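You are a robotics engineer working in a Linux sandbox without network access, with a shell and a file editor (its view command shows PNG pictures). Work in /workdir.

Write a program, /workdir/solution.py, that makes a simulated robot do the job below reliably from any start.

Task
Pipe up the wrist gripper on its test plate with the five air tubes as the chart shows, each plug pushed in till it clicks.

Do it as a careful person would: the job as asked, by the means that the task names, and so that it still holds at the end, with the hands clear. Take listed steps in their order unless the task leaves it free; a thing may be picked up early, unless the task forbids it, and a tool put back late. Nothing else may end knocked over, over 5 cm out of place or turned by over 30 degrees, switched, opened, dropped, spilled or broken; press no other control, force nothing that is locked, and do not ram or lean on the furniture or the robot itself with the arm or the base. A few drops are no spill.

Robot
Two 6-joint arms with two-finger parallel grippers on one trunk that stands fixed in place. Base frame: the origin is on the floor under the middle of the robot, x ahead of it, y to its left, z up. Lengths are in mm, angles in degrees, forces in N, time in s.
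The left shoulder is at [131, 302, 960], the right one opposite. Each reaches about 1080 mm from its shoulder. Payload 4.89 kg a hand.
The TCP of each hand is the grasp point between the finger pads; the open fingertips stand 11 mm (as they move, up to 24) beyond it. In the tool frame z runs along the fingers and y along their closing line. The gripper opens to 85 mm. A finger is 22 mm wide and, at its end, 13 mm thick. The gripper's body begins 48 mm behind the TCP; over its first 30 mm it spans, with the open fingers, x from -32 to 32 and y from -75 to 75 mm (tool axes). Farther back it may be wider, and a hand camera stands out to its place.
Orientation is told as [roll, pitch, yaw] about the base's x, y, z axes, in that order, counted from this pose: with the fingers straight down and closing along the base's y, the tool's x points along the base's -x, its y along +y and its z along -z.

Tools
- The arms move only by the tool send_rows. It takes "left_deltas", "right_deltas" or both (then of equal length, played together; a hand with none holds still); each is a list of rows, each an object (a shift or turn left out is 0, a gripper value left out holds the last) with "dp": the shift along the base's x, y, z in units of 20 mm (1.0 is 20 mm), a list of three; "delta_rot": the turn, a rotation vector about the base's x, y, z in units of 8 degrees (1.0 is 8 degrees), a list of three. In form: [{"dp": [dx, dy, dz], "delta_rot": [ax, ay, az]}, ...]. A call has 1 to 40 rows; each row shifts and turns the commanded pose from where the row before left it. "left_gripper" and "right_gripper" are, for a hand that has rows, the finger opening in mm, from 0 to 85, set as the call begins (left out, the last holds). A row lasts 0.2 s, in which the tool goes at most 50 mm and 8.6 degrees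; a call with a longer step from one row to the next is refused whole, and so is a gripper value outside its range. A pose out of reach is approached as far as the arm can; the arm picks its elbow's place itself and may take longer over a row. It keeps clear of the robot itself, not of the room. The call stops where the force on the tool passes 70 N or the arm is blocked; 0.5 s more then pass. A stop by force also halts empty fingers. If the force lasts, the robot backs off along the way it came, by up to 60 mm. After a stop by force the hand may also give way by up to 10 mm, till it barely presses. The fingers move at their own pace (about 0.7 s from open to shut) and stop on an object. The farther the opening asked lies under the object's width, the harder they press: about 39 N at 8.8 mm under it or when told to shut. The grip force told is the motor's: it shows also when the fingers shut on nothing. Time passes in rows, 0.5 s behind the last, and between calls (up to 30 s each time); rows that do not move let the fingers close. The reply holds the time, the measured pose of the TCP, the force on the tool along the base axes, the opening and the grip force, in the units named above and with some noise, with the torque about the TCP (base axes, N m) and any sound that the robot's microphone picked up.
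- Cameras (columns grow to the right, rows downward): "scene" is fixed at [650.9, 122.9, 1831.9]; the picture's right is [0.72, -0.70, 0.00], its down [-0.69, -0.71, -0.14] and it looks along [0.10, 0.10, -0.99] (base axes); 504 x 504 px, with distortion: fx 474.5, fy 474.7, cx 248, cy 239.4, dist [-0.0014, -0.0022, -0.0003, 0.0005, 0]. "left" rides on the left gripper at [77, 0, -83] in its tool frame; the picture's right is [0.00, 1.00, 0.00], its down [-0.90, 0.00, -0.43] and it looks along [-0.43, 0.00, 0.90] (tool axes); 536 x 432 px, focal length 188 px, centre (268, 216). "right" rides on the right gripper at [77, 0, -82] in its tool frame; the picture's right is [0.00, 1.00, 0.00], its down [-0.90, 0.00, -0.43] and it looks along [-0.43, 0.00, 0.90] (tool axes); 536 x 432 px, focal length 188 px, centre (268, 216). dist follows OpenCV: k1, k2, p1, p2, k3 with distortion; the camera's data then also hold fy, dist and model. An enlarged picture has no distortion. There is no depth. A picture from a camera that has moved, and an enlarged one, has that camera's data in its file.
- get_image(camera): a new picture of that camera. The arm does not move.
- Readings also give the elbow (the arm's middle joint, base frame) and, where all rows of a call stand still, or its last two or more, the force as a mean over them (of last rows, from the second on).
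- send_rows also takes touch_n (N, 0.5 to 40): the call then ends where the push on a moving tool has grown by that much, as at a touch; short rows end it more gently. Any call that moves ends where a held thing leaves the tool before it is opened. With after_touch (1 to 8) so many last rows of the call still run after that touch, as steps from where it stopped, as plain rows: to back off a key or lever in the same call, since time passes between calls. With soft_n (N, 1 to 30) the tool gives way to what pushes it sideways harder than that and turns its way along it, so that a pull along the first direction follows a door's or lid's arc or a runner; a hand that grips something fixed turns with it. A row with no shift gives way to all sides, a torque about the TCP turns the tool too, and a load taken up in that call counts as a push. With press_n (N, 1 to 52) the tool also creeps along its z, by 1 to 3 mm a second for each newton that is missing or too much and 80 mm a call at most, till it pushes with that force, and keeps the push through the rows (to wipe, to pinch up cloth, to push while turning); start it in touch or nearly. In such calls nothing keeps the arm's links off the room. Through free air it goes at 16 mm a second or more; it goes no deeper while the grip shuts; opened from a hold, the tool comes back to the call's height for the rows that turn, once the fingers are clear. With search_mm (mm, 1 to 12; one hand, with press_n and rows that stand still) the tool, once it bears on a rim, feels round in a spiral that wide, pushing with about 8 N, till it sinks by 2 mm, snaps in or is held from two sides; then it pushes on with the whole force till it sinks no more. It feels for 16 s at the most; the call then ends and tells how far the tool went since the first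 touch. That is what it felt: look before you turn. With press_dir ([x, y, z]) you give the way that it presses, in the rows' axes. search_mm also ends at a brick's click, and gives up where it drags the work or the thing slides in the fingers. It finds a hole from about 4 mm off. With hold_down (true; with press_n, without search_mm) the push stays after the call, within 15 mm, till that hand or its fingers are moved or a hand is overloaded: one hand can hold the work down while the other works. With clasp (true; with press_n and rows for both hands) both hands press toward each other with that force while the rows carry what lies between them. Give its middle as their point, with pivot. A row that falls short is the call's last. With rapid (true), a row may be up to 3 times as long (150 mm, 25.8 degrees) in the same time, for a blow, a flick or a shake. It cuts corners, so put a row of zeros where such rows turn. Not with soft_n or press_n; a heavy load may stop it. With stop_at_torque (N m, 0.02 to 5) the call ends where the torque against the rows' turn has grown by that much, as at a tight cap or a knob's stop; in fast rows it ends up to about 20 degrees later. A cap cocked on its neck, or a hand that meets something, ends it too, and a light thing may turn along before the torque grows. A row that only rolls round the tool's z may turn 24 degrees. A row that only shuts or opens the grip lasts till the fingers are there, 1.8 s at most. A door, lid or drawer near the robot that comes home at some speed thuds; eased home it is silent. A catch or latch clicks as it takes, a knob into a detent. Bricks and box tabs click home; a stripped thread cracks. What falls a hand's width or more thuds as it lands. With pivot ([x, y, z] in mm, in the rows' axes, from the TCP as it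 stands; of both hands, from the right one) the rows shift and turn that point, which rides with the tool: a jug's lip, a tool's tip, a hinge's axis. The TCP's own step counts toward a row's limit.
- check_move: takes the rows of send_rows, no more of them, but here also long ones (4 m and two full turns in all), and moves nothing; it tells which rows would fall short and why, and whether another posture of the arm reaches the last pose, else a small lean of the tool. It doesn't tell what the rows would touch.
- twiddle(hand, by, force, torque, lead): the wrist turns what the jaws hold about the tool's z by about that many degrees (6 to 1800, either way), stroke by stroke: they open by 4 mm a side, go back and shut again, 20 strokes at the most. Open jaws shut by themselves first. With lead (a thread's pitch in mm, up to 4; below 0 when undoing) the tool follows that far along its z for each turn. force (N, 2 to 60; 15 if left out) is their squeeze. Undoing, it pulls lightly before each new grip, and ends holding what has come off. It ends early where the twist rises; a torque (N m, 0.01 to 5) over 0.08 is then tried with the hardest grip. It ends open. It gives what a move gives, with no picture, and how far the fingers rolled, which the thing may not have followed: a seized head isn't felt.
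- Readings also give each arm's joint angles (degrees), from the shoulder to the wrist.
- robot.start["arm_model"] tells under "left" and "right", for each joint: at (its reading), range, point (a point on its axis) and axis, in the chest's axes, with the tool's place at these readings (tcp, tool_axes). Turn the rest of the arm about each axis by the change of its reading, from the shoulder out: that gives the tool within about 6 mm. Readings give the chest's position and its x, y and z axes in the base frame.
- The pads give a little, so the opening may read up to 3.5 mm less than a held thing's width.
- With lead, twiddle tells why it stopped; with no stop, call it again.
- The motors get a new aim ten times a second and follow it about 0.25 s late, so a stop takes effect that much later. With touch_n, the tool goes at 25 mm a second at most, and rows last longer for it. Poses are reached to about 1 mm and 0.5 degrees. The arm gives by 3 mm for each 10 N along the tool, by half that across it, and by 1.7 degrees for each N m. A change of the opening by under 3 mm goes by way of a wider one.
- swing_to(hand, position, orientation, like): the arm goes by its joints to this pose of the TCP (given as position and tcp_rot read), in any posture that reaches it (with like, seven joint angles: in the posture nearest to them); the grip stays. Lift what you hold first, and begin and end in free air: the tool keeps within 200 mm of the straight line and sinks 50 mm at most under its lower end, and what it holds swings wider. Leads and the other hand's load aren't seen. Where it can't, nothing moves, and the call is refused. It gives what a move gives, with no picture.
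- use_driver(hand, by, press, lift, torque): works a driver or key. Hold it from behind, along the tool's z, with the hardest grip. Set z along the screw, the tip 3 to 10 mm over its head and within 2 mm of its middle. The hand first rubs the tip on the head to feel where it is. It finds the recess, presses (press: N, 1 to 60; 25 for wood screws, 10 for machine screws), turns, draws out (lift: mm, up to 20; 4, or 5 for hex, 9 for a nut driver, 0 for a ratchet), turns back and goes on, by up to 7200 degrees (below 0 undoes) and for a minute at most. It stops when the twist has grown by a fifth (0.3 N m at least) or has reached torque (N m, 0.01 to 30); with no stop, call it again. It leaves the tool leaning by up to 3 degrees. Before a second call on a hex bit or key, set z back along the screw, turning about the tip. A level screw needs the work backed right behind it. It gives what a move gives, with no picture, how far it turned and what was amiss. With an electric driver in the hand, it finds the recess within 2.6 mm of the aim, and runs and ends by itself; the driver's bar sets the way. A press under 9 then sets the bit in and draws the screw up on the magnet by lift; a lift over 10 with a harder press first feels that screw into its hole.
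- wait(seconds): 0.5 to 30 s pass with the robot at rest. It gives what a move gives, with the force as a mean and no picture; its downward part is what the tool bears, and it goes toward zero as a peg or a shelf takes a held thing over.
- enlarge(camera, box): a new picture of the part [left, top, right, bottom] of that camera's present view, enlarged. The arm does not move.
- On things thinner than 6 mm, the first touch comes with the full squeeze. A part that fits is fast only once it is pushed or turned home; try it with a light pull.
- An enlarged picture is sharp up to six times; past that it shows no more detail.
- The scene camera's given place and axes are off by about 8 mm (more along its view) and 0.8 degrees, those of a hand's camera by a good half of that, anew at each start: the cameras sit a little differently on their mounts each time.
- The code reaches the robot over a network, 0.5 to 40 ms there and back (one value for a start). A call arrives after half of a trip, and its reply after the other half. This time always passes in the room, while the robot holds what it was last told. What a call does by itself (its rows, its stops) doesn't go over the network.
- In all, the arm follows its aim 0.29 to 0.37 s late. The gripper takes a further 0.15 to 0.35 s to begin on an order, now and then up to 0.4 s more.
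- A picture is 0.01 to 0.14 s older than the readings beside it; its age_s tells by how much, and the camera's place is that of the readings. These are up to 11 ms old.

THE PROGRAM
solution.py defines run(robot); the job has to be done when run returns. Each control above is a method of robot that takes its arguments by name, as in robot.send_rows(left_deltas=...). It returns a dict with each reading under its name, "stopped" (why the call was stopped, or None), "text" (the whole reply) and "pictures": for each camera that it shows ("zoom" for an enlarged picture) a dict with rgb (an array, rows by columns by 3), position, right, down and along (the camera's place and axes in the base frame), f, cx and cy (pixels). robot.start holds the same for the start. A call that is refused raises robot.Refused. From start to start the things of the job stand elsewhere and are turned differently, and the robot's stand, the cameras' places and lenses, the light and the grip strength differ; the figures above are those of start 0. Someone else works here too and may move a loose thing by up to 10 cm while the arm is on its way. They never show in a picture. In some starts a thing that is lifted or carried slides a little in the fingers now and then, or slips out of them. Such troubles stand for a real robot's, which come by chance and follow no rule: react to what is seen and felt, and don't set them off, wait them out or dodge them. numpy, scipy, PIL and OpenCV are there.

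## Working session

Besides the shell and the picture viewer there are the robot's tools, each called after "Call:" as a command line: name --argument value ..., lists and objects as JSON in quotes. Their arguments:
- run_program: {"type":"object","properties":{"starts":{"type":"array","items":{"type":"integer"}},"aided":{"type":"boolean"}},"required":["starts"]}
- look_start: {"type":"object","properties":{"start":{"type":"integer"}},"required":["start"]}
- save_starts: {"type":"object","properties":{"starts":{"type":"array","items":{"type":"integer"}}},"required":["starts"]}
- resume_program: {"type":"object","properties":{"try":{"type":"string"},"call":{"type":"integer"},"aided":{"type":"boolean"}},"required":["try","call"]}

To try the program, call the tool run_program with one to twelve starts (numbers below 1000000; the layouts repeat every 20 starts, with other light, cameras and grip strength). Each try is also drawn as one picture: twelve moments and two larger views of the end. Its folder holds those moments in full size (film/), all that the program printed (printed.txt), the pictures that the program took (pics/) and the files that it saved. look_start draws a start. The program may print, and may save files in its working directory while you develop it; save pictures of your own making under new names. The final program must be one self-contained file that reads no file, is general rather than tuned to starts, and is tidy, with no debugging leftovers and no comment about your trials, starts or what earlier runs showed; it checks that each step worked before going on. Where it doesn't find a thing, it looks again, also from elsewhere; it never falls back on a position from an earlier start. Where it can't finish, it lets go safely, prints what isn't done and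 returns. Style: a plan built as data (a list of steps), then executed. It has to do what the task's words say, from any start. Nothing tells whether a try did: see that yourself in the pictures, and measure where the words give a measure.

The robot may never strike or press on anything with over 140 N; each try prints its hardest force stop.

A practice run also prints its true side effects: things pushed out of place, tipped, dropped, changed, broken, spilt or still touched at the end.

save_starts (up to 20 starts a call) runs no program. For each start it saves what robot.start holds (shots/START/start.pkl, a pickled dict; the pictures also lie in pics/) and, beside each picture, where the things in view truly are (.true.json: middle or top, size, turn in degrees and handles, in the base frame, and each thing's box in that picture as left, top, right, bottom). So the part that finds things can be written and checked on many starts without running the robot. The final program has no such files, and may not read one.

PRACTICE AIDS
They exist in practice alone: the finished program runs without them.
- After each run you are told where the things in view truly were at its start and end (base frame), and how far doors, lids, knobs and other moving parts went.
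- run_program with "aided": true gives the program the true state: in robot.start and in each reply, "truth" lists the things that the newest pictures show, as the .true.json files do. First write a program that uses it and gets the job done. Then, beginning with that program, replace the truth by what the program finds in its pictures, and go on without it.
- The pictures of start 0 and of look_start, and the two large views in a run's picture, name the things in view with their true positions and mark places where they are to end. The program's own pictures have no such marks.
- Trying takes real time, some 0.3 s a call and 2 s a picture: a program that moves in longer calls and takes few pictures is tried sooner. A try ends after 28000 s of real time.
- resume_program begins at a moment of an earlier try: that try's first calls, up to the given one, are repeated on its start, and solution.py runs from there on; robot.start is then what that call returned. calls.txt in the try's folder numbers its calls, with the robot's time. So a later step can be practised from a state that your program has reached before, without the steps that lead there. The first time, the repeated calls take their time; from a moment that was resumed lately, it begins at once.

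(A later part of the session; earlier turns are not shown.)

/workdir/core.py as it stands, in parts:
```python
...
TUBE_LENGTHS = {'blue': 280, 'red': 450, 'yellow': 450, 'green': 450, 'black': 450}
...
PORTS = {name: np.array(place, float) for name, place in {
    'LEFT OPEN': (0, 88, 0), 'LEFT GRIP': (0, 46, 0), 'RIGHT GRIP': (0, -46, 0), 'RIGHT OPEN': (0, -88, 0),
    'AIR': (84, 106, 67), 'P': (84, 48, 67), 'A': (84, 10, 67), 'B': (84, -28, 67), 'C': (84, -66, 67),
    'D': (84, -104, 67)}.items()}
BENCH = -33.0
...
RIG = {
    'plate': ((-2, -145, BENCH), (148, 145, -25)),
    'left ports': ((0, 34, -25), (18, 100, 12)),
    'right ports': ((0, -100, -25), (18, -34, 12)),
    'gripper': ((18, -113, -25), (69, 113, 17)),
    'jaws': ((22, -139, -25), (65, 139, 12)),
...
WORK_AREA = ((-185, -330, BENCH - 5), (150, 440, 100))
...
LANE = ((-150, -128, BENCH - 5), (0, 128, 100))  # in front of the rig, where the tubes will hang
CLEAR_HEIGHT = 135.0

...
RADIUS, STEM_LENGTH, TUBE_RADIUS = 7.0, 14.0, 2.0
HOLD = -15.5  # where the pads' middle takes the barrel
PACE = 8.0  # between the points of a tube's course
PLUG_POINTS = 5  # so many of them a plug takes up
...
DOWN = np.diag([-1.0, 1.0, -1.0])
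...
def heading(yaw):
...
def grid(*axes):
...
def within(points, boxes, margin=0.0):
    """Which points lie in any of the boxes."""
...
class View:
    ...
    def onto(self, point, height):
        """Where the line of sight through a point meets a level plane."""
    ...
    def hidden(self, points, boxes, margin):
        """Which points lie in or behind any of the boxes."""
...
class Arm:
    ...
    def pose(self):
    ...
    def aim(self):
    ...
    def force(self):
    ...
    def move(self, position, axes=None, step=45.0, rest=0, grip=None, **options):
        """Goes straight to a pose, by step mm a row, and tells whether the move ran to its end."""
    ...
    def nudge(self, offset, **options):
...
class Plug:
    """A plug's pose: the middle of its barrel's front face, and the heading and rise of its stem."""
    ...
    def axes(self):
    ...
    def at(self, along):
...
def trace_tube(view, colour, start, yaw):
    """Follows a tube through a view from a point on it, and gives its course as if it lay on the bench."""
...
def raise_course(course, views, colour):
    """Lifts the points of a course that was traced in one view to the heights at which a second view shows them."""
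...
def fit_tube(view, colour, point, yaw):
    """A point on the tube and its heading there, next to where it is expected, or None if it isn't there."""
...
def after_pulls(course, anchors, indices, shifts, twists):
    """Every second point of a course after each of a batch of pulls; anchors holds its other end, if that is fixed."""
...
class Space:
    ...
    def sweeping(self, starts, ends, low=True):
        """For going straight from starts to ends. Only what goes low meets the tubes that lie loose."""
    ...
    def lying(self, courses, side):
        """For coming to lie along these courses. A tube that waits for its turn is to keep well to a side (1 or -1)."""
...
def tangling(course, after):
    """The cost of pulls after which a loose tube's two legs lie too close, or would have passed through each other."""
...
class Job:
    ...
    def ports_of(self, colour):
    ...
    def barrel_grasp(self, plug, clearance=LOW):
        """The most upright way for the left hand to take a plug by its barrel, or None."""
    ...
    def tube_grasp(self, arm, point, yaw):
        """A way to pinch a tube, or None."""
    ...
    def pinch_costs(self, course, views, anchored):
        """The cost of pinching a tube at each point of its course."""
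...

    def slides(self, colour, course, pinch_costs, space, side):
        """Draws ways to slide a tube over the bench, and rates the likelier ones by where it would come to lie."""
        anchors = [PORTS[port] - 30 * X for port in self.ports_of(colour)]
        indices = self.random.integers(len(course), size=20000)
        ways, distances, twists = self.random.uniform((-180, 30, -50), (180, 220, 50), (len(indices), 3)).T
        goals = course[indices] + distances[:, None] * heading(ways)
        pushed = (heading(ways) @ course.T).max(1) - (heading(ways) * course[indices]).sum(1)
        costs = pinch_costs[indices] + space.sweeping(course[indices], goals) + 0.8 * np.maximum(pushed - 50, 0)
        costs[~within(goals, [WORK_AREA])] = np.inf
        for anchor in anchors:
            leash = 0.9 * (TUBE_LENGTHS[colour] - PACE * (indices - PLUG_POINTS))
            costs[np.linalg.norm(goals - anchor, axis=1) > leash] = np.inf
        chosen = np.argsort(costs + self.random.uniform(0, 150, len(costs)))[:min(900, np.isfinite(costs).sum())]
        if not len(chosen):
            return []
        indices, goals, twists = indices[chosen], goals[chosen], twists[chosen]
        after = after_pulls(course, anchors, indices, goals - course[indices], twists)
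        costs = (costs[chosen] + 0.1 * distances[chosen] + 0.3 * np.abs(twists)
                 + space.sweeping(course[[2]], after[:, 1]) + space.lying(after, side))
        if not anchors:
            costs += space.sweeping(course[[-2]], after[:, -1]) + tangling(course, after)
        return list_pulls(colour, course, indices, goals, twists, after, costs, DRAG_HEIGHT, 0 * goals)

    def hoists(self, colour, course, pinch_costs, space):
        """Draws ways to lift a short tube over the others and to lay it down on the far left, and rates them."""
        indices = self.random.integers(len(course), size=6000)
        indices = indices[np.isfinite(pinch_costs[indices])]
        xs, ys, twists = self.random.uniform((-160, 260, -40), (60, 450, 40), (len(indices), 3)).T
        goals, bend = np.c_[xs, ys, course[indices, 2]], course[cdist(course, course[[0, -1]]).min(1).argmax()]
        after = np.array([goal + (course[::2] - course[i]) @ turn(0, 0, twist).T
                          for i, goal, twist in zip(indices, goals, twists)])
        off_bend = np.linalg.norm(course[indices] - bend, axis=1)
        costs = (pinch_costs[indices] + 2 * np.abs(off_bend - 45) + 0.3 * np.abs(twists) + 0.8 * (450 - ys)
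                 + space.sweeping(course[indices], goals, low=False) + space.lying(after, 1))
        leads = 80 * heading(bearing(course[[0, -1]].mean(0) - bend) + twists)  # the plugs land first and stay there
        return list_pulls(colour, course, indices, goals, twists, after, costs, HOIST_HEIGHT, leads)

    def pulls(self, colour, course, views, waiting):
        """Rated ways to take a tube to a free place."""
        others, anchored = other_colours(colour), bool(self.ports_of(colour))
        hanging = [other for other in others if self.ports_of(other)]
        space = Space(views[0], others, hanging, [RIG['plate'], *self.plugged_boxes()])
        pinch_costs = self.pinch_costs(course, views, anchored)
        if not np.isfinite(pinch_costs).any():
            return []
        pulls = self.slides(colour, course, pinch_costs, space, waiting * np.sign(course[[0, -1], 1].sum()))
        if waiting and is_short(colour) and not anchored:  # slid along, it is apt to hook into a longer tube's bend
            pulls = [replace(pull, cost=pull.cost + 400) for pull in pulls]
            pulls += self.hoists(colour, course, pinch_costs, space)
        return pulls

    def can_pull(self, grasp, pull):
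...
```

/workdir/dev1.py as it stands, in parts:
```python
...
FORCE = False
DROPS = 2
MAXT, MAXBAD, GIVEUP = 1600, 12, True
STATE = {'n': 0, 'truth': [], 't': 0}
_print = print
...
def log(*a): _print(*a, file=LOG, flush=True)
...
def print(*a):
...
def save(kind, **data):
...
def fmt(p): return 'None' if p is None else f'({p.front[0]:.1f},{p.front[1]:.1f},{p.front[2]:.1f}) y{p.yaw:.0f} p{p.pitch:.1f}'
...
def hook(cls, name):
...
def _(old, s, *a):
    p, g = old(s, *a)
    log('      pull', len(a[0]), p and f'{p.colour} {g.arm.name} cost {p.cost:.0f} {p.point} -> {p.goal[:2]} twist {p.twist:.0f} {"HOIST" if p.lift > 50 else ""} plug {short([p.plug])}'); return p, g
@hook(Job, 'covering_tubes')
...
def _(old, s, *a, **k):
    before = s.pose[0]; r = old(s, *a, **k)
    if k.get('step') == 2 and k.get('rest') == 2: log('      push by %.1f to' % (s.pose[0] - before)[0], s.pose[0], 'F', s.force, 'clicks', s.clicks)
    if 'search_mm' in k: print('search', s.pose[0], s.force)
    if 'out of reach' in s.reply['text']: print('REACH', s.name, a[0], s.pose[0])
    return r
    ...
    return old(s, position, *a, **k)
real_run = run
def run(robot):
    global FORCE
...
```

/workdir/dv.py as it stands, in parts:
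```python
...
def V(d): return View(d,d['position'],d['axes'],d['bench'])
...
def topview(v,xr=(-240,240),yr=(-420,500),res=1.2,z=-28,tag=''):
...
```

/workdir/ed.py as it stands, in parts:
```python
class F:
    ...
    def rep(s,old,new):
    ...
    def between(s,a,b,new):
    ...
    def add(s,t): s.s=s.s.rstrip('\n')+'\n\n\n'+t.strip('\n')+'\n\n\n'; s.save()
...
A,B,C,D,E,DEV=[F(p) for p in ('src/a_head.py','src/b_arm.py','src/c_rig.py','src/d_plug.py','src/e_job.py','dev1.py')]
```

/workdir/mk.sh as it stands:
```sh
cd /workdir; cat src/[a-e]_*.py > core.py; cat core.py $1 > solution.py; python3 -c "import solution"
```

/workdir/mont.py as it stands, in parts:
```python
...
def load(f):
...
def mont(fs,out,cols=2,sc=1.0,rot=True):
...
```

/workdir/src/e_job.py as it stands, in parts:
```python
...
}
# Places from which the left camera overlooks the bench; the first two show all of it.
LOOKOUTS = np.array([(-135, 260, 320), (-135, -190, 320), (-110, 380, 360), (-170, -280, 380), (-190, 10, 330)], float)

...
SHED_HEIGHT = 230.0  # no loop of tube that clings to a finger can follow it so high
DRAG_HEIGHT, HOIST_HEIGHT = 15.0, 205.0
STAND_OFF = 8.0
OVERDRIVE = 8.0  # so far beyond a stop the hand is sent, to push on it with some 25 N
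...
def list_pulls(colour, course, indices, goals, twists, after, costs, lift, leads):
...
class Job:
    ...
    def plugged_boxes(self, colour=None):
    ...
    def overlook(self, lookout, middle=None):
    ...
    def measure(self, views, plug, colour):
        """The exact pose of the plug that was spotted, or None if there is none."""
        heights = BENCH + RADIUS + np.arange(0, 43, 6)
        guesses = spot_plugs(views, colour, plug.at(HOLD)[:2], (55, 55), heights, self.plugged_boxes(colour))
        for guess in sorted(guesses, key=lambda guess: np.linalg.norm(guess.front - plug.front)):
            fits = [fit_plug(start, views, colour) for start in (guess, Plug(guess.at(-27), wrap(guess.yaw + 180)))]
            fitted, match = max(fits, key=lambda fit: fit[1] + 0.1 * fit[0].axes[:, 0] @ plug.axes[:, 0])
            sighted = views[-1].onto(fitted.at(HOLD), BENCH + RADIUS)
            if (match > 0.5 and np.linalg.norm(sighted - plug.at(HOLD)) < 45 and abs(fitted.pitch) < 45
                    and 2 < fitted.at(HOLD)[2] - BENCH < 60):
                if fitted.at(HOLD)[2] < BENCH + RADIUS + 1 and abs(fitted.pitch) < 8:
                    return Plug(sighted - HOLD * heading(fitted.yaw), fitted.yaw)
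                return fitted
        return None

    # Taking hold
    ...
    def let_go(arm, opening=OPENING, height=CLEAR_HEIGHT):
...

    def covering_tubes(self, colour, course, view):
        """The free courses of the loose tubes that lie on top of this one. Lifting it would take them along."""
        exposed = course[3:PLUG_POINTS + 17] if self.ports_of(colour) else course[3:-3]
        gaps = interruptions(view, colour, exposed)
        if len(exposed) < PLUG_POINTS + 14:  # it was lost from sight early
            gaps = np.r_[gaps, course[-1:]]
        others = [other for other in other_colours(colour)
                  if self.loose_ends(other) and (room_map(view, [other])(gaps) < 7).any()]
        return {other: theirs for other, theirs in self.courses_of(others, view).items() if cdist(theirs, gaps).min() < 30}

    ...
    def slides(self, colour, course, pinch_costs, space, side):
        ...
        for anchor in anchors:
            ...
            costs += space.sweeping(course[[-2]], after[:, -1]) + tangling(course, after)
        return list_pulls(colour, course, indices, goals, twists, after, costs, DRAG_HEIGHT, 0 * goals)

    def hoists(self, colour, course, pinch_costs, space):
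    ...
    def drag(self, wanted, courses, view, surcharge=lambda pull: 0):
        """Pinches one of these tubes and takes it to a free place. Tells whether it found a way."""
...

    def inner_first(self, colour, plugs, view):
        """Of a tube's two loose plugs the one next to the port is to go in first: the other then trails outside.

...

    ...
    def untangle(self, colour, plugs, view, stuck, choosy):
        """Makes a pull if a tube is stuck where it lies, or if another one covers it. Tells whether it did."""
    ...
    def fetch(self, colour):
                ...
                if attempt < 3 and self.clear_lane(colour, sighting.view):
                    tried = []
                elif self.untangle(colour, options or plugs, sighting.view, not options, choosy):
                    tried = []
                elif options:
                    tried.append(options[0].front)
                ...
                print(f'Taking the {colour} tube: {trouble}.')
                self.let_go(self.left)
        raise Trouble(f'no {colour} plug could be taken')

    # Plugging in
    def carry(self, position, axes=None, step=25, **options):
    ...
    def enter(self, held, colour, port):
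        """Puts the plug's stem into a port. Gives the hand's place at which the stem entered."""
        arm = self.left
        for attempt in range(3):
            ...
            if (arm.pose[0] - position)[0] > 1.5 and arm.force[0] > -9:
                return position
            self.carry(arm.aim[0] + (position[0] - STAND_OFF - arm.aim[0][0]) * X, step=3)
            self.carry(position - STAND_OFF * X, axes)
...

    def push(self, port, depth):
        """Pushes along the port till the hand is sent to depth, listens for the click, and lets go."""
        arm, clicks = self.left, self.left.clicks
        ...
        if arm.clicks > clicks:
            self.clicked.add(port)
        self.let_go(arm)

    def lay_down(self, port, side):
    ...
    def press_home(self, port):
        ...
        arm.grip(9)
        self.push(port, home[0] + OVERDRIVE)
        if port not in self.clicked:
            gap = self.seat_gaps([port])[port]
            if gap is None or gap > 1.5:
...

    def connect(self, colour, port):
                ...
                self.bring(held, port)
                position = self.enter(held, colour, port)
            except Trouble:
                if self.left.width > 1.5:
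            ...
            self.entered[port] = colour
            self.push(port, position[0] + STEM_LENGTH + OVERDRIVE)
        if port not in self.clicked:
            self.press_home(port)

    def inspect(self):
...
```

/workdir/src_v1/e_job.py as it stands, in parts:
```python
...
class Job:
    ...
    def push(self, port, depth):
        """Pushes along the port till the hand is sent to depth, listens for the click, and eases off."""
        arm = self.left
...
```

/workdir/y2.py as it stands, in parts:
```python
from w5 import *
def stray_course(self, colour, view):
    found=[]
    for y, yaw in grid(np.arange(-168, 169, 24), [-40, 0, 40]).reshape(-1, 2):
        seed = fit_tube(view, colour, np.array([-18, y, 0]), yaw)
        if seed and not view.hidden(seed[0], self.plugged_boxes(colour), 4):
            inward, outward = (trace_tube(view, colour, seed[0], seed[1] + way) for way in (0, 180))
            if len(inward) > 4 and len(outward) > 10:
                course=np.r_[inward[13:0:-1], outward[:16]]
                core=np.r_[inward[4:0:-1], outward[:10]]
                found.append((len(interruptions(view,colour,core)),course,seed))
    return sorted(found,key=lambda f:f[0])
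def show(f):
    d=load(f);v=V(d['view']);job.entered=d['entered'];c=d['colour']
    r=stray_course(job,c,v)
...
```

```bash
cd /workdir; cat ed.py; cat > p1.py <<'E'
from ed import *
E.rep('''DRAG_HEIGHT, HOIST_HEIGHT = 15.0, 205.0
''','''DRAG_HEIGHT, OFF_RIG_HEIGHT, HOIST_HEIGHT = 15.0, 65.0, 205.0  # by so much a pinched tube is lifted
''')
E.rep('''# Places from which the left camera overlooks the bench; the first two show all of it.
''','''# Places from which the left camera overlooks the bench; the first two show all of it, the last one faces the rig.
''')
E.rep('''                if fitted.at(HOLD)[2] < BENCH + RADIUS + 1 and abs(fitted.pitch) < 8:
                    return Plug(sighted - HOLD * heading(fitted.yaw), fitted.yaw)
                return fitted
''','''                if fitted.at(HOLD)[2] < BENCH + RADIUS + 1 and abs(fitted.pitch) < 8:
                    return Plug(sighted - HOLD * heading(fitted.yaw), fitted.yaw)
                sunk = max(BENCH + RADIUS - min(fitted.front[2], fitted.at(-25)[2]), 0)
                return replace(fitted, front=views[-1].onto(fitted.front, fitted.front[2] + sunk))
''')
E.rep('''    def covering_tubes(self, colour, course, view):
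''','''    def stray_course(self, colour, view):
        """The course of a tube whose loose end has come to lie on the rig, from that end on, or None."""
        for y, yaw in grid(np.arange(-168, 169, 24), [0, -40, 40]).reshape(-1, 2):
            crossing = fit_tube(view, colour, np.array([-18, y, 0]), yaw)
            if crossing:
                inward, outward = (trace_tube(view, colour, crossing[0], crossing[1] + way) for way in (0, 180))
                plugged = view.hidden(inward[:24], self.plugged_boxes(colour), 4).any()
                if len(inward) > 4 and len(outward) > 10 and not plugged:
                    return np.r_[inward[13:0:-1], outward[:16]]
        return None

    def covering_tubes(self, colour, course, view):
''')
E.rep('''        return list_pulls(colour, course, indices, goals, twists, after, costs, DRAG_HEIGHT, 0 * goals)
''','''        lift = OFF_RIG_HEIGHT if within(course[:PLUG_POINTS], RIG.values(), 15).any() and course[0, 2] > -5 else DRAG_HEIGHT
        return list_pulls(colour, course, indices, goals, twists, after, costs, lift, 0 * goals)
''')
E.rep('''    def inner_first(self, colour, plugs, view):
''','''    def clear_rig(self, colour):
        """Pulls a loose end that lies on the rig back onto the bench. Tells whether it did."""
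        view = self.overlook(LOOKOUTS[-1])
        course = self.stray_course(colour, view)
        return course is not None and self.drag(colour, {colour: course}, view)

    def inner_first(self, colour, plugs, view):
''')
E.rep('''                    tried = []
                elif self.untangle(''','''                    tried = []
                elif sighting.score < 0.85 and self.clear_rig(colour):
                    tried = []
                elif self.untangle(''')
E.rep('''        """Puts the plug's stem into a port. Gives the hand's place at which the stem entered."""
''','''        """Puts the plug's stem into a port and pushes it in."""
''')
E.rep('''                return position
            self.carry(arm.aim[0] + (position[0] - STAND_OFF''','''                self.push(port, position[0] + STEM_LENGTH + OVERDRIVE)
                if port in self.clicked or (arm.pose[0] - position)[0] > 9:
                    return
            self.carry(arm.aim[0] + (position[0] - STAND_OFF''')
E.rep('''listens for the click, and lets go."""''','''listens for the click, and eases off."""''')
E.rep('''            self.clicked.add(port)
        self.let_go(arm)
''','''            self.clicked.add(port)
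''')
E.rep('''        self.push(port, home[0] + OVERDRIVE)
''','''        self.push(port, home[0] + OVERDRIVE)
        self.let_go(arm)
''')
E.rep('''                position = self.enter(held, colour, port)
''','''                self.enter(held, colour, port)
''')
E.rep('''            self.push(port, position[0] + STEM_LENGTH + OVERDRIVE)
        if port not in self.clicked:
''','''            self.let_go(self.left)
        if port not in self.clicked:
''')
E
python3 p1.py; sh mk.sh dev1.py; cat w6.py; grep -n "def enter" -A24 src/e_job.py
```

```text
class F:
    def __init__(s,path): s.path=path; s.s=open(path).read()
    def rep(s,old,new):
        assert s.s.count(old)==1,(s.s.count(old),old); s.s=s.s.replace(old,new); s.save()
    def between(s,a,b,new):
        i=s.s.index(a);j=s.s.index(b,i);s.s=s.s[:i]+new+s.s[j:]; s.save()
    def add(s,t): s.s=s.s.rstrip('\n')+'\n\n\n'+t.strip('\n')+'\n\n\n'; s.save()
    def save(s): open(s.path,'w').write(s.s)
A,B,C,D,E,DEV=[F(p) for p in ('src/a_head.py','src/b_arm.py','src/c_rig.py','src/d_plug.py','src/e_job.py','dev1.py')]
from w5 import *
import time
ims=[]
for a in sys.argv[1:]:
    r,n=a.split(':');f=glob.glob(f'runs/{r.replace("/","*start")}/{int(n):03d}_*.pkl')[0];d=load(f);job.entered=d['entered'];colour=d['colour'];t=time.time()
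    view=V(d['view']);g=glob.glob(f'runs/{r.replace("/","*start")}/{int(n)+1:03d}_course.pkl')
    views=[V(v) for v in load(g[0])['views']] if g else [view,view]
    job.overlook=lambda *a:views[1]
    res=[]
    job.make_pull=lambda p,g:res.append((p,g));job.let_go=lambda *a:0;job.left.park=job.right.park=lambda:0;job.pinched=[]
    plugs=job.inner_first(colour,job.loose_plugs(view,colour)[:2-len(job.ports_of(colour))],view)
    cs={}
    old=Job.pulls
    job.pulls=lambda c,course,*a:(cs.__setitem__(c,course),old(job,c,course,*a))[1]
    job.clear_lane(colour,view) or job.untangle(colour,plugs,view,not job.takeable(plugs,[],True),True)
    p,g=res[0] if res else (None,None)
    print(a,list(cs),p and (p.colour,g.arm.name,round(p.cost),p.point,p.goal[:2],round(p.twist),p.lift,p.lead,fmt(p.plug)),round(time.time()-t,1))
    y=view.position[1];im=topview(view,yr=(y-320,y+320),xr=(-270,230),res=1.6,tag=a);px=lambda p:(int((y+320-p[1])/1.6),int((230-p[0])/1.6))
    if p:
        c=cs[p.colour];i=np.linalg.norm(c-p.point,axis=1).argmin()
        aft=p.goal+(c[::2]-p.point)@turn(0,0,p.twist).T if p.lift>50 else after_pulls(c,[PORTS[k]-30*X for k in job.ports_of(p.colour)],np.array([i]),(p.goal-p.point)[None],np.array([p.twist]))[0]
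        for q in aft: cv2.circle(im,px(q),1,(255,0,255))
        cv2.arrowedLine(im,px(p.point),px(p.goal),(255,255,255),1);cv2.line(im,px(p.goal),px(p.goal+p.lead),(255,255,0),1)
    ims.append(im)
mont(ims,'v/a.png',4,1,rot=False)
639:    def enter(self, held, colour, port):
640-        """Puts the plug's stem into a port and pushes it in."""
641-        arm = self.left
642-        for attempt in range(3):
643-            held = self.line_up(held, colour, port)
644-            position, axes = self.hand_pose(held, PORTS[port])
645-            self.carry(position - 4 * X, axes, step=5, rest=1)
646-            arm.settle_at(position - 4 * X, (1.0, 0.4, 0.4))
647-            self.carry(arm.aim[0] + 8 * X, step=2, rest=2)
648-            if attempt and arm.force[0] < -9:
649-                arm.nudge(-5 * X, step=2)
650-                arm.nudge(0 * X, rest=4, press_n=4, press_dir=list(self.frame.axes[:, 0]), search_mm=5)
651-                arm.move(arm.aim[0] + (arm.aim[1] - axes) @ DOWN @ held.at(STEM_LENGTH), axes, rest=2)
652-            if (arm.pose[0] - position)[0] > 1.5 and arm.force[0] > -9:
653-                self.push(port, position[0] + STEM_LENGTH + OVERDRIVE)
654-                if port in self.clicked or (arm.pose[0] - position)[0] > 9:
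655-                    return
656-            self.carry(arm.aim[0] + (position[0] - STAND_OFF - arm.aim[0][0]) * X, step=3)
657-            self.carry(position - STAND_OFF * X, axes)
658-        raise Trouble('the stem did not find the bore')
659-
660-    def push(self, port, depth):
661-        """Pushes along the port till the hand is sent to depth, listens for the click, and eases off."""
662-        arm, clicks = self.left, self.left.clicks
663-        arm.nudge((depth - arm.pose[0][0]) * X, step=2, rest=2)
```

```bash
cd /workdir; cat > p2.py <<'E'
from ed import *
E.rep('''            self.carry(arm.aim[0] + 8 * X, step=2, rest=2)
            if attempt and arm.force[0] < -9:
                arm.nudge(-5 * X, step=2)
                arm.nudge(0 * X, rest=4, press_n=4, press_dir=list(self.frame.axes[:, 0]), search_mm=5)
                arm.move(arm.aim[0] + (arm.aim[1] - axes) @ DOWN @ held.at(STEM_LENGTH), axes, rest=2)
''','''            if attempt:  # it missed before, so now it feels for the bore
                arm.nudge(0 * X, rest=4, press_n=4, press_dir=list(self.frame.axes[:, 0]), search_mm=5)
                arm.move(arm.aim[0] + (arm.aim[1] - axes) @ DOWN @ held.at(STEM_LENGTH), axes, rest=2)
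            else:
                self.carry(arm.aim[0] + 8 * X, step=2, rest=2)
''')
DEV.rep("DROPS = 2\n","DROPS = 2\nMISSES = 2\n")
DEV.rep("real_run = run\n",'''_hand_pose = Job.hand_pose
Job.hand_pose = staticmethod(lambda held, tip: _hand_pose(held, tip + STATE.get('bias', 0)))
@hook(Job, 'enter')
def _(old, s, held, colour, port):
    rng = STATE['rng']
    if 'misses' not in STATE: STATE['misses'] = list(rng.choice(list(PORTS), MISSES, replace=False))
    if port in STATE['misses']:
        STATE['misses'].remove(port)
        STATE['bias'] = np.array([(-3, 0, 3), (2.7, 0, -2.7), (0, 2.5, 1), (0, -2.5, -1)][rng.integers(4)], float); log('      BIAS', STATE['bias'])
    try: old(s, held, colour, port)
    finally: STATE['bias'] = 0
@hook(Job, 'stray_course')
def _(old, s, colour, view):
    r = old(s, colour, view); n = save('over', view=view, colour=colour, ests=[], courses=[] if r is None else [r]); log('  ', n, 'STRAY', None if r is None else len(r)); return r
real_run = run
''')
DEV.rep("print('search', s.pose[0], s.force)","log('      search', s.pose[0], s.force, s.reply['text'].split(chr(10))[0][:200], '|', s.reply['stopped'])")
DEV.rep('''{"HOIST" if p.lift > 50 else ""}''','''lift {p.lift:.0f}''')
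E
python3 p2.py; sh mk.sh dev1.py; cat > y4.py <<'E'
from w5 import *
import time
ims=[]
for s in (150,146,144,154,156,140,147):
    fs=sorted(glob.glob(f'runs/033_start{s}/*_over.pkl'))[-5:]
    ds=[load(f) for f in fs];d=ds[-1];job.entered=d['entered'];colour=d['colour'];t=time.time()
    view=V(d['view']);second=V(min(ds,key=lambda e:abs(e['view']['position'][1]+150))['view'])
    seq=[view,second];job.overlook=lambda *a:seq.pop(0)
    res=[];job.make_pull=lambda p,g:res.append((p,g));job.let_go=lambda *a:0;job.left.park=job.right.park=lambda:0;job.pinched=[]
    cs={};old=Job.pulls
    job.pulls=lambda c,course,*a:(cs.__setitem__(c,course),old(job,c,course,*a))[1]
    job.clear_rig(colour)
    p,g=res[0] if res else (None,None)
    print(s,colour,cs[colour][::2,2].round(),p and (g.arm.name,round(p.cost),p.point,p.goal[:2],round(p.twist),p.lift,fmt(p.plug)),round(time.time()-t,1))
    y=0;im=topview(view,yr=(y-320,y+320),xr=(-270,230),res=1.6,tag=str(s),z=-15);px=lambda p:(int((y+320-p[1])/1.6),int((230-p[0])/1.6))
    if p:
        c=cs[p.colour];i=np.linalg.norm(c-p.point,axis=1).argmin()
        aft=after_pulls(c,[PORTS[k]-30*X for k in job.ports_of(p.colour)],np.array([i]),(p.goal-p.point)[None],np.array([p.twist]))[0]
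        for q in aft: cv2.circle(im,px(q),1,(255,0,255))
        cv2.arrowedLine(im,px(p.point),px(p.goal),(255,255,255),1)
    ims.append(im)
mont(ims,'v/a.png',4,1,rot=False)
E
python3 y4.py
```

```text
150 yellow [ 19.  19.  19.  17.  13.   9.   3.  -1.  -5. -11. -15. -19. -23. -27. -27.] ('left', 129, array([-23.5,  15.1,  -1. ]), array([ 35.7, 211.5]), 46, 65.0, '(118.6,219.5,-26.0) y25 p0.0') 1.5
146 red [  9.   9.   9.   9.   5.   3.  -1.  -5.  -9. -11. -15. -19. -21. -23. -23.] ('left', 364, array([-76.5, 101. , -19. ]), array([-86.3, 180. ]), 40, 65.0, '(56.3,192.1,-26.0) y5 p0.0') 1.5
144 yellow [ 11.   9.   9.   9.   7.   3.  -3.  -7. -11. -15. -17. -21. -23. -25. -27.] ('left', 22, array([-43.7,  81.2, -15. ]), array([-81.2, 112.7]), 47, 65.0, '(-16.5,206.1,-26.0) y59 p0.0') 1.1
154 yellow [ 21.  21.  21.  19.  15.  11.   7.   3.  -3.  -5.  -9. -13. -17. -21. -23.] ('left', 86, array([-26.8,  47.7,   3. ]), array([ 10.7, 225.3]), 50, 65.0, '(51.5,231.4,-26.0) y55 p0.0') 1.4
156 black [ 9.  9.  9. 11. 21. 25. 23. 17. 11.  5.  5.] ('left', 469, array([-78. , -93.8,  23. ]), array([ -44.9, -174.4]), -12, 65.0, '(40.4,-196.4,-26.0) y-20 p0.0') 0.8
140 red [ 31.  27.  25.  23.  19.  15.  11.   9.   7.   3.  -1.  -5.  -9. -13. -13.] ('left', 1114, array([-51.7,  51.7,   3. ]), array([-121.9,  141.1]), 47, 65.0, '(-9.1,148.7,-26.0) y19 p0.0') 2.8
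147 red [ 25.  25.  25.  23.  19.  17.  15.  11.   9.   5.   1.  -3.  -9. -15. -15.] ('left', 949, array([-54.7, 105. ,  -3. ]), array([-146.2,   71.5]), -44, 65.0, '(-44.6,-32.8,-26.0) y-30 p0.0') 2.7
```

View /workdir/v/a.png

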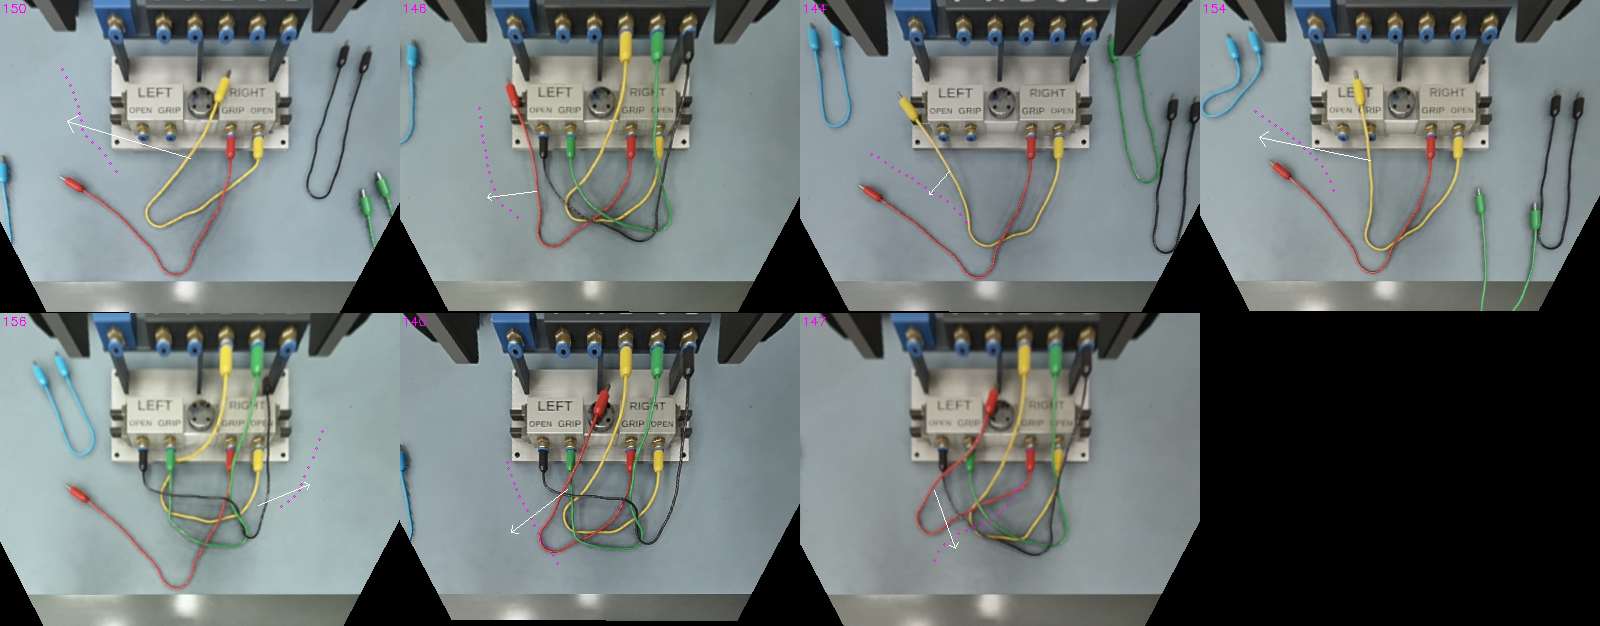

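```bash
cd /workdir; cat > p3.py <<'E'
from ed import *
E.between('    def slides(self','    def hoists(self','''    def slides(self, colour, course, pinch_costs, space, side, lift):
        """Draws ways to slide a tube over the bench, and rates the likelier ones by where it would come to lie."""
        anchors, contact = [PORTS[port] - 30 * X for port in self.ports_of(colour)], DRAG_HEIGHT / lift
        indices = self.random.integers(len(course), size=20000)
        ways, distances, twists = self.random.uniform((-180, 30, -50), (180, 220, 50), (len(indices), 3)).T
        goals = course[indices] + distances[:, None] * heading(ways)
        pushed = (heading(ways) @ course.T).max(1) - (heading(ways) * course[indices]).sum(1)
        costs = (pinch_costs[indices] + contact * space.sweeping(course[indices], goals)
                 + 0.8 * np.maximum(pushed - 50, 0))
        costs[~within(goals, [WORK_AREA])] = np.inf
        for anchor in anchors:
            leash = 0.9 * (TUBE_LENGTHS[colour] - PACE * (indices - PLUG_POINTS))
            costs[np.linalg.norm(goals - anchor, axis=1) > leash] = np.inf
        chosen = np.argsort(costs + self.random.uniform(0, 150, len(costs)))[:min(900, np.isfinite(costs).sum())]
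        if not len(chosen):
            return []
        indices, goals, twists = indices[chosen], goals[chosen], twists[chosen]
        after = after_pulls(course, anchors, indices, goals - course[indices], twists)
        costs = (costs[chosen] + 0.1 * distances[chosen] + 0.3 * np.abs(twists)
                 + contact * space.sweeping(course[[2]], after[:, 1]) + space.lying(after, side))
        if not anchors:
            costs += space.sweeping(course[[-2]], after[:, -1]) + tangling(course, after)
        return list_pulls(colour, course, indices, goals, twists, after, costs, lift, 0 * goals)

''')
E.rep('''        pulls = self.slides(colour, course, pinch_costs, space, waiting * np.sign(course[[0, -1], 1].sum()))
''','''        side = np.sign(course[[0, -1], 1].sum())
        if within(course[0], [ON_RIG]):
            return self.slides(colour, course, pinch_costs, space, side, OFF_RIG_HEIGHT)
        pulls = self.slides(colour, course, pinch_costs, space, waiting * side, DRAG_HEIGHT)
''')
A.rep('''CLEAR_HEIGHT = 135.0''','''ON_RIG = ((-10, -150, -10), (150, 150, 100))
CLEAR_HEIGHT = 135.0''')
E
python3 p3.py; sh mk.sh dev1.py; python3 y4.py
```

```text
150 yellow [ 19.  19.  19.  17.  13.   9.   3.  -1.  -5. -11. -15. -19. -23. -27. -27.] ('left', 479, array([-23.5,  15.1,  -1. ]), array([ 35.7, 211.5]), 46, 65.0, '(118.6,219.5,-26.0) y25 p0.0') 1.5
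146 red [  9.   9.   9.   9.   5.   3.  -1.  -5.  -9. -11. -15. -19. -21. -23. -23.] ('left', 544, array([-49.1, 102.1, -11. ]), array([-25.4, 248.2]), 39, 65.0, '(81.7,263.5,-26.0) y17 p0.0') 1.6
144 yellow [ 11.   9.   9.   9.   7.   3.  -3.  -7. -11. -15. -17. -21. -23. -25. -27.] ('left', 515, array([-32.1,  87.7, -11. ]), array([-45.1, 220.6]), 2, 65.0, '(49.6,231.1,-26.0) y33 p0.0') 1.2
154 yellow [ 21.  21.  21.  19.  15.  11.   7.   3.  -3.  -5.  -9. -13. -17. -21. -23.] ('left', 520, array([-26.8,  47.7,   3. ]), array([  9.1, 246.8]), 41, 65.0, '(66.3,251.5,-26.0) y45 p0.0') 2.2
156 black [ 9.  9.  9. 11. 21. 25. 23. 17. 11.  5.  5.] ('right', 594, array([-65.3, -94.5,  25. ]), array([  -1.8, -277.7]), 15, 65.0, '(49.3,-197.4,-26.0) y-3 p0.0') 1.2
140 red [ 31.  27.  25.  23.  19.  15.  11.   9.   7.   3.  -1.  -5.  -9. -13. -13.] ('left', 998, array([-51.7,  51.7,   3. ]), array([-92.4, 204.7]), 49, 65.0, '(21.7,182.7,-26.0) y-6 p0.0') 1.9
147 red [ 25.  25.  25.  23.  19.  17.  15.  11.   9.   5.   1.  -3.  -9. -15. -15.] ('left', 1798, array([-54.7, 105. ,  -3. ]), array([-184.7,  135.2]), 17, 65.0, '(-27.9,71.7,-26.0) y-4 p0.0') 2.4
```

View /workdir/v/a.png

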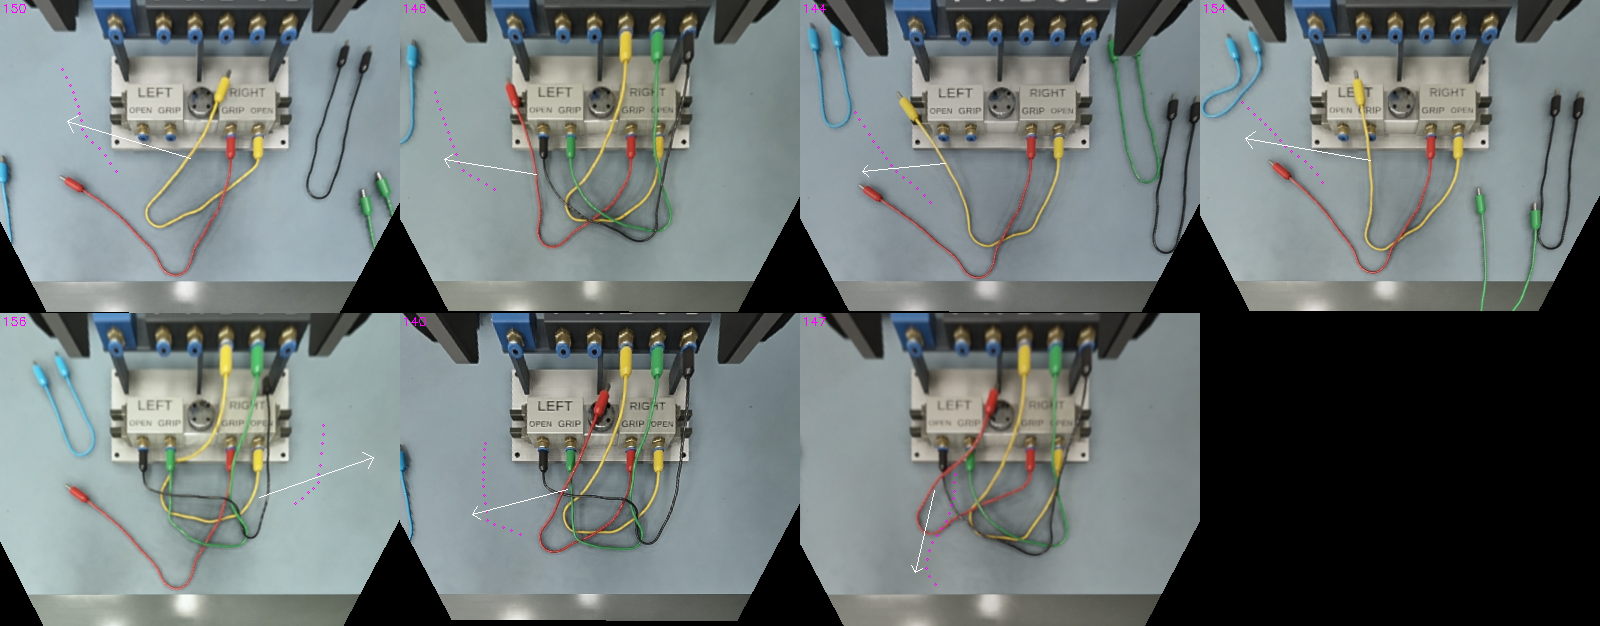

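```bash
cd /workdir; cat > y5.py <<'E'
from w5 import *
s=147
fs=sorted(glob.glob(f'runs/033_start{s}/*_over.pkl'))[-5:]
ds=[load(f) for f in fs];d=ds[-1];job.entered=d['entered'];colour=d['colour']
view=V(d['view']);second=V(min(ds,key=lambda e:abs(e['view']['position'][1]+150))['view']);views=[view,second]
c=raise_course(job.stray_course(colour,view),views,colour)
pc=job.pinch_costs(c,views,True);print([(i,c[i].round(),round(pc[i])) for i in range(len(c)) if np.isfinite(pc[i])])
ps=sorted(job.pulls(colour,c,views,False),key=lambda p:p.cost);print(len(ps))
for p in ps[:25]:
    g=job.tube_grasp(job.left,p.point,p.yaw)
    print(round(p.cost),p.point,p.goal,round(p.twist),fmt(p.plug),bool(job.barrel_grasp(p.plug)),g and job.can_pull(g,p))
E
python3 y5.py
```

```text
[(22, array([-55., 105.,  -3.]), 225), (24, array([-65., 114.,  -9.]), 310), (26, array([-76., 124., -15.]), 357)]
859
1010 [-54.7 105.   -3. ] [ 41.8 218.9  -3. ] 48 (118.1,93.1,-26.0) y-29 p0.0 False True
1038 [-54.7 105.   -3. ] [  7.5 213.7  -3. ] 42 (90.6,87.5,-26.0) y-34 p0.0 False True
1059 [-54.7 105.   -3. ] [ 37.4 193.   -3. ] 26 (93.6,57.3,-26.0) y-55 p0.0 False True
1091 [-54.7 105.   -3. ] [ 10.9 229.6  -3. ] 39 (78.0,78.7,-26.0) y-38 p0.0 False True
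1123 [-54.7 105.   -3. ] [ 82.  209.2  -3. ] 18 (97.4,50.3,-26.0) y-47 p0.0 False True
1126 [-54.7 105.   -3. ] [ 26.3 222.3  -3. ] 37 (93.0,82.6,-26.0) y-32 p0.0 False True
1132 [-54.7 105.   -3. ] [ 38.1 177.   -3. ] 20 (94.5,45.1,-26.0) y-49 p0.0 False True
1186 [-54.7 105.   -3. ] [-39.4 221.7  -3. ] 42 (56.6,90.6,-26.0) y-36 p0.0 False True
1192 [-54.7 105.   -3. ] [ 91.4 185.4  -3. ] -20 (71.1,23.0,-26.0) y-60 p0.0 False True
1193 [-54.7 105.   -3. ] [-35.2 217.7  -3. ] 34 (56.1,84.1,-26.0) y-34 p0.0 False True
1200 [-54.7 105.   -3. ] [123.5 190.   -3. ] -12 (84.7,23.6,-26.0) y-62 p0.0 False True
1203 [-54.7 105.   -3. ] [-37.7 224.   -3. ] 37 (52.9,85.4,-26.0) y-39 p0.0 False True
1210 [-54.7 105.   -3. ] [ 95.  169.1  -3. ] 9 (107.9,23.7,-26.0) y-66 p0.0 False False
1223 [-65.1 114.4  -9. ] [ 60.4 205.7  -9. ] 35 (87.3,42.7,-26.0) y-48 p0.0 False True
1228 [-54.7 105.   -3. ] [129.  181.3  -3. ] -50 (66.2,14.3,-26.0) y-68 p0.0 False True
1232 [-54.7 105.   -3. ] [ 16.8 227.7  -3. ] 16 (63.8,62.2,-26.0) y-41 p0.0 False True
1232 [-54.7 105.   -3. ] [102.4 163.4  -3. ] -15 (81.4,12.0,-26.0) y-76 p0.0 False False
1238 [-54.7 105.   -3. ] [148.1 173.3  -3. ] 5 (109.8,15.2,-26.0) y-80 p0.0 False False
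1239 [-54.7 105.   -3. ] [ 48.5 201.3  -3. ] 4 (72.6,44.3,-26.0) y-48 p0.0 False True
1239 [-54.7 105.   -3. ] [113.1 164.1  -3. ] 7 (113.4,17.2,-26.0) y-66 p0.0 False False
1245 [-54.7 105.   -3. ] [-20.9 197.9  -3. ] 25 (58.2,69.4,-26.0) y-44 p0.0 False True
1263 [-54.7 105.   -3. ] [ -2.3 184.5  -3. ] 32 (83.9,69.5,-26.0) y-34 p0.0 False True
1264 [-54.7 105.   -3. ] [ 86.7 160.3  -3. ] -42 (59.6,8.5,-26.0) y-76 p0.0 False False
1268 [-54.7 105.   -3. ] [ 38.9 166.8  -3. ] -1 (70.7,24.6,-26.0) y-56 p0.0 False True
1270 [-54.7 105.   -3. ] [ 97.9 159.8  -3. ] -23 (75.4,9.3,-26.0) y-75 p0.0 False False
```

```bash
cd /workdir; sed -i 's/MAXT, MAXBAD, GIVEUP = 1600, 12, True/MAXT, MAXBAD, GIVEUP = 1900, 12, True/' dev1.py; sh mk.sh dev1.py; rm -f log.txt
```

```text
(no output)
```

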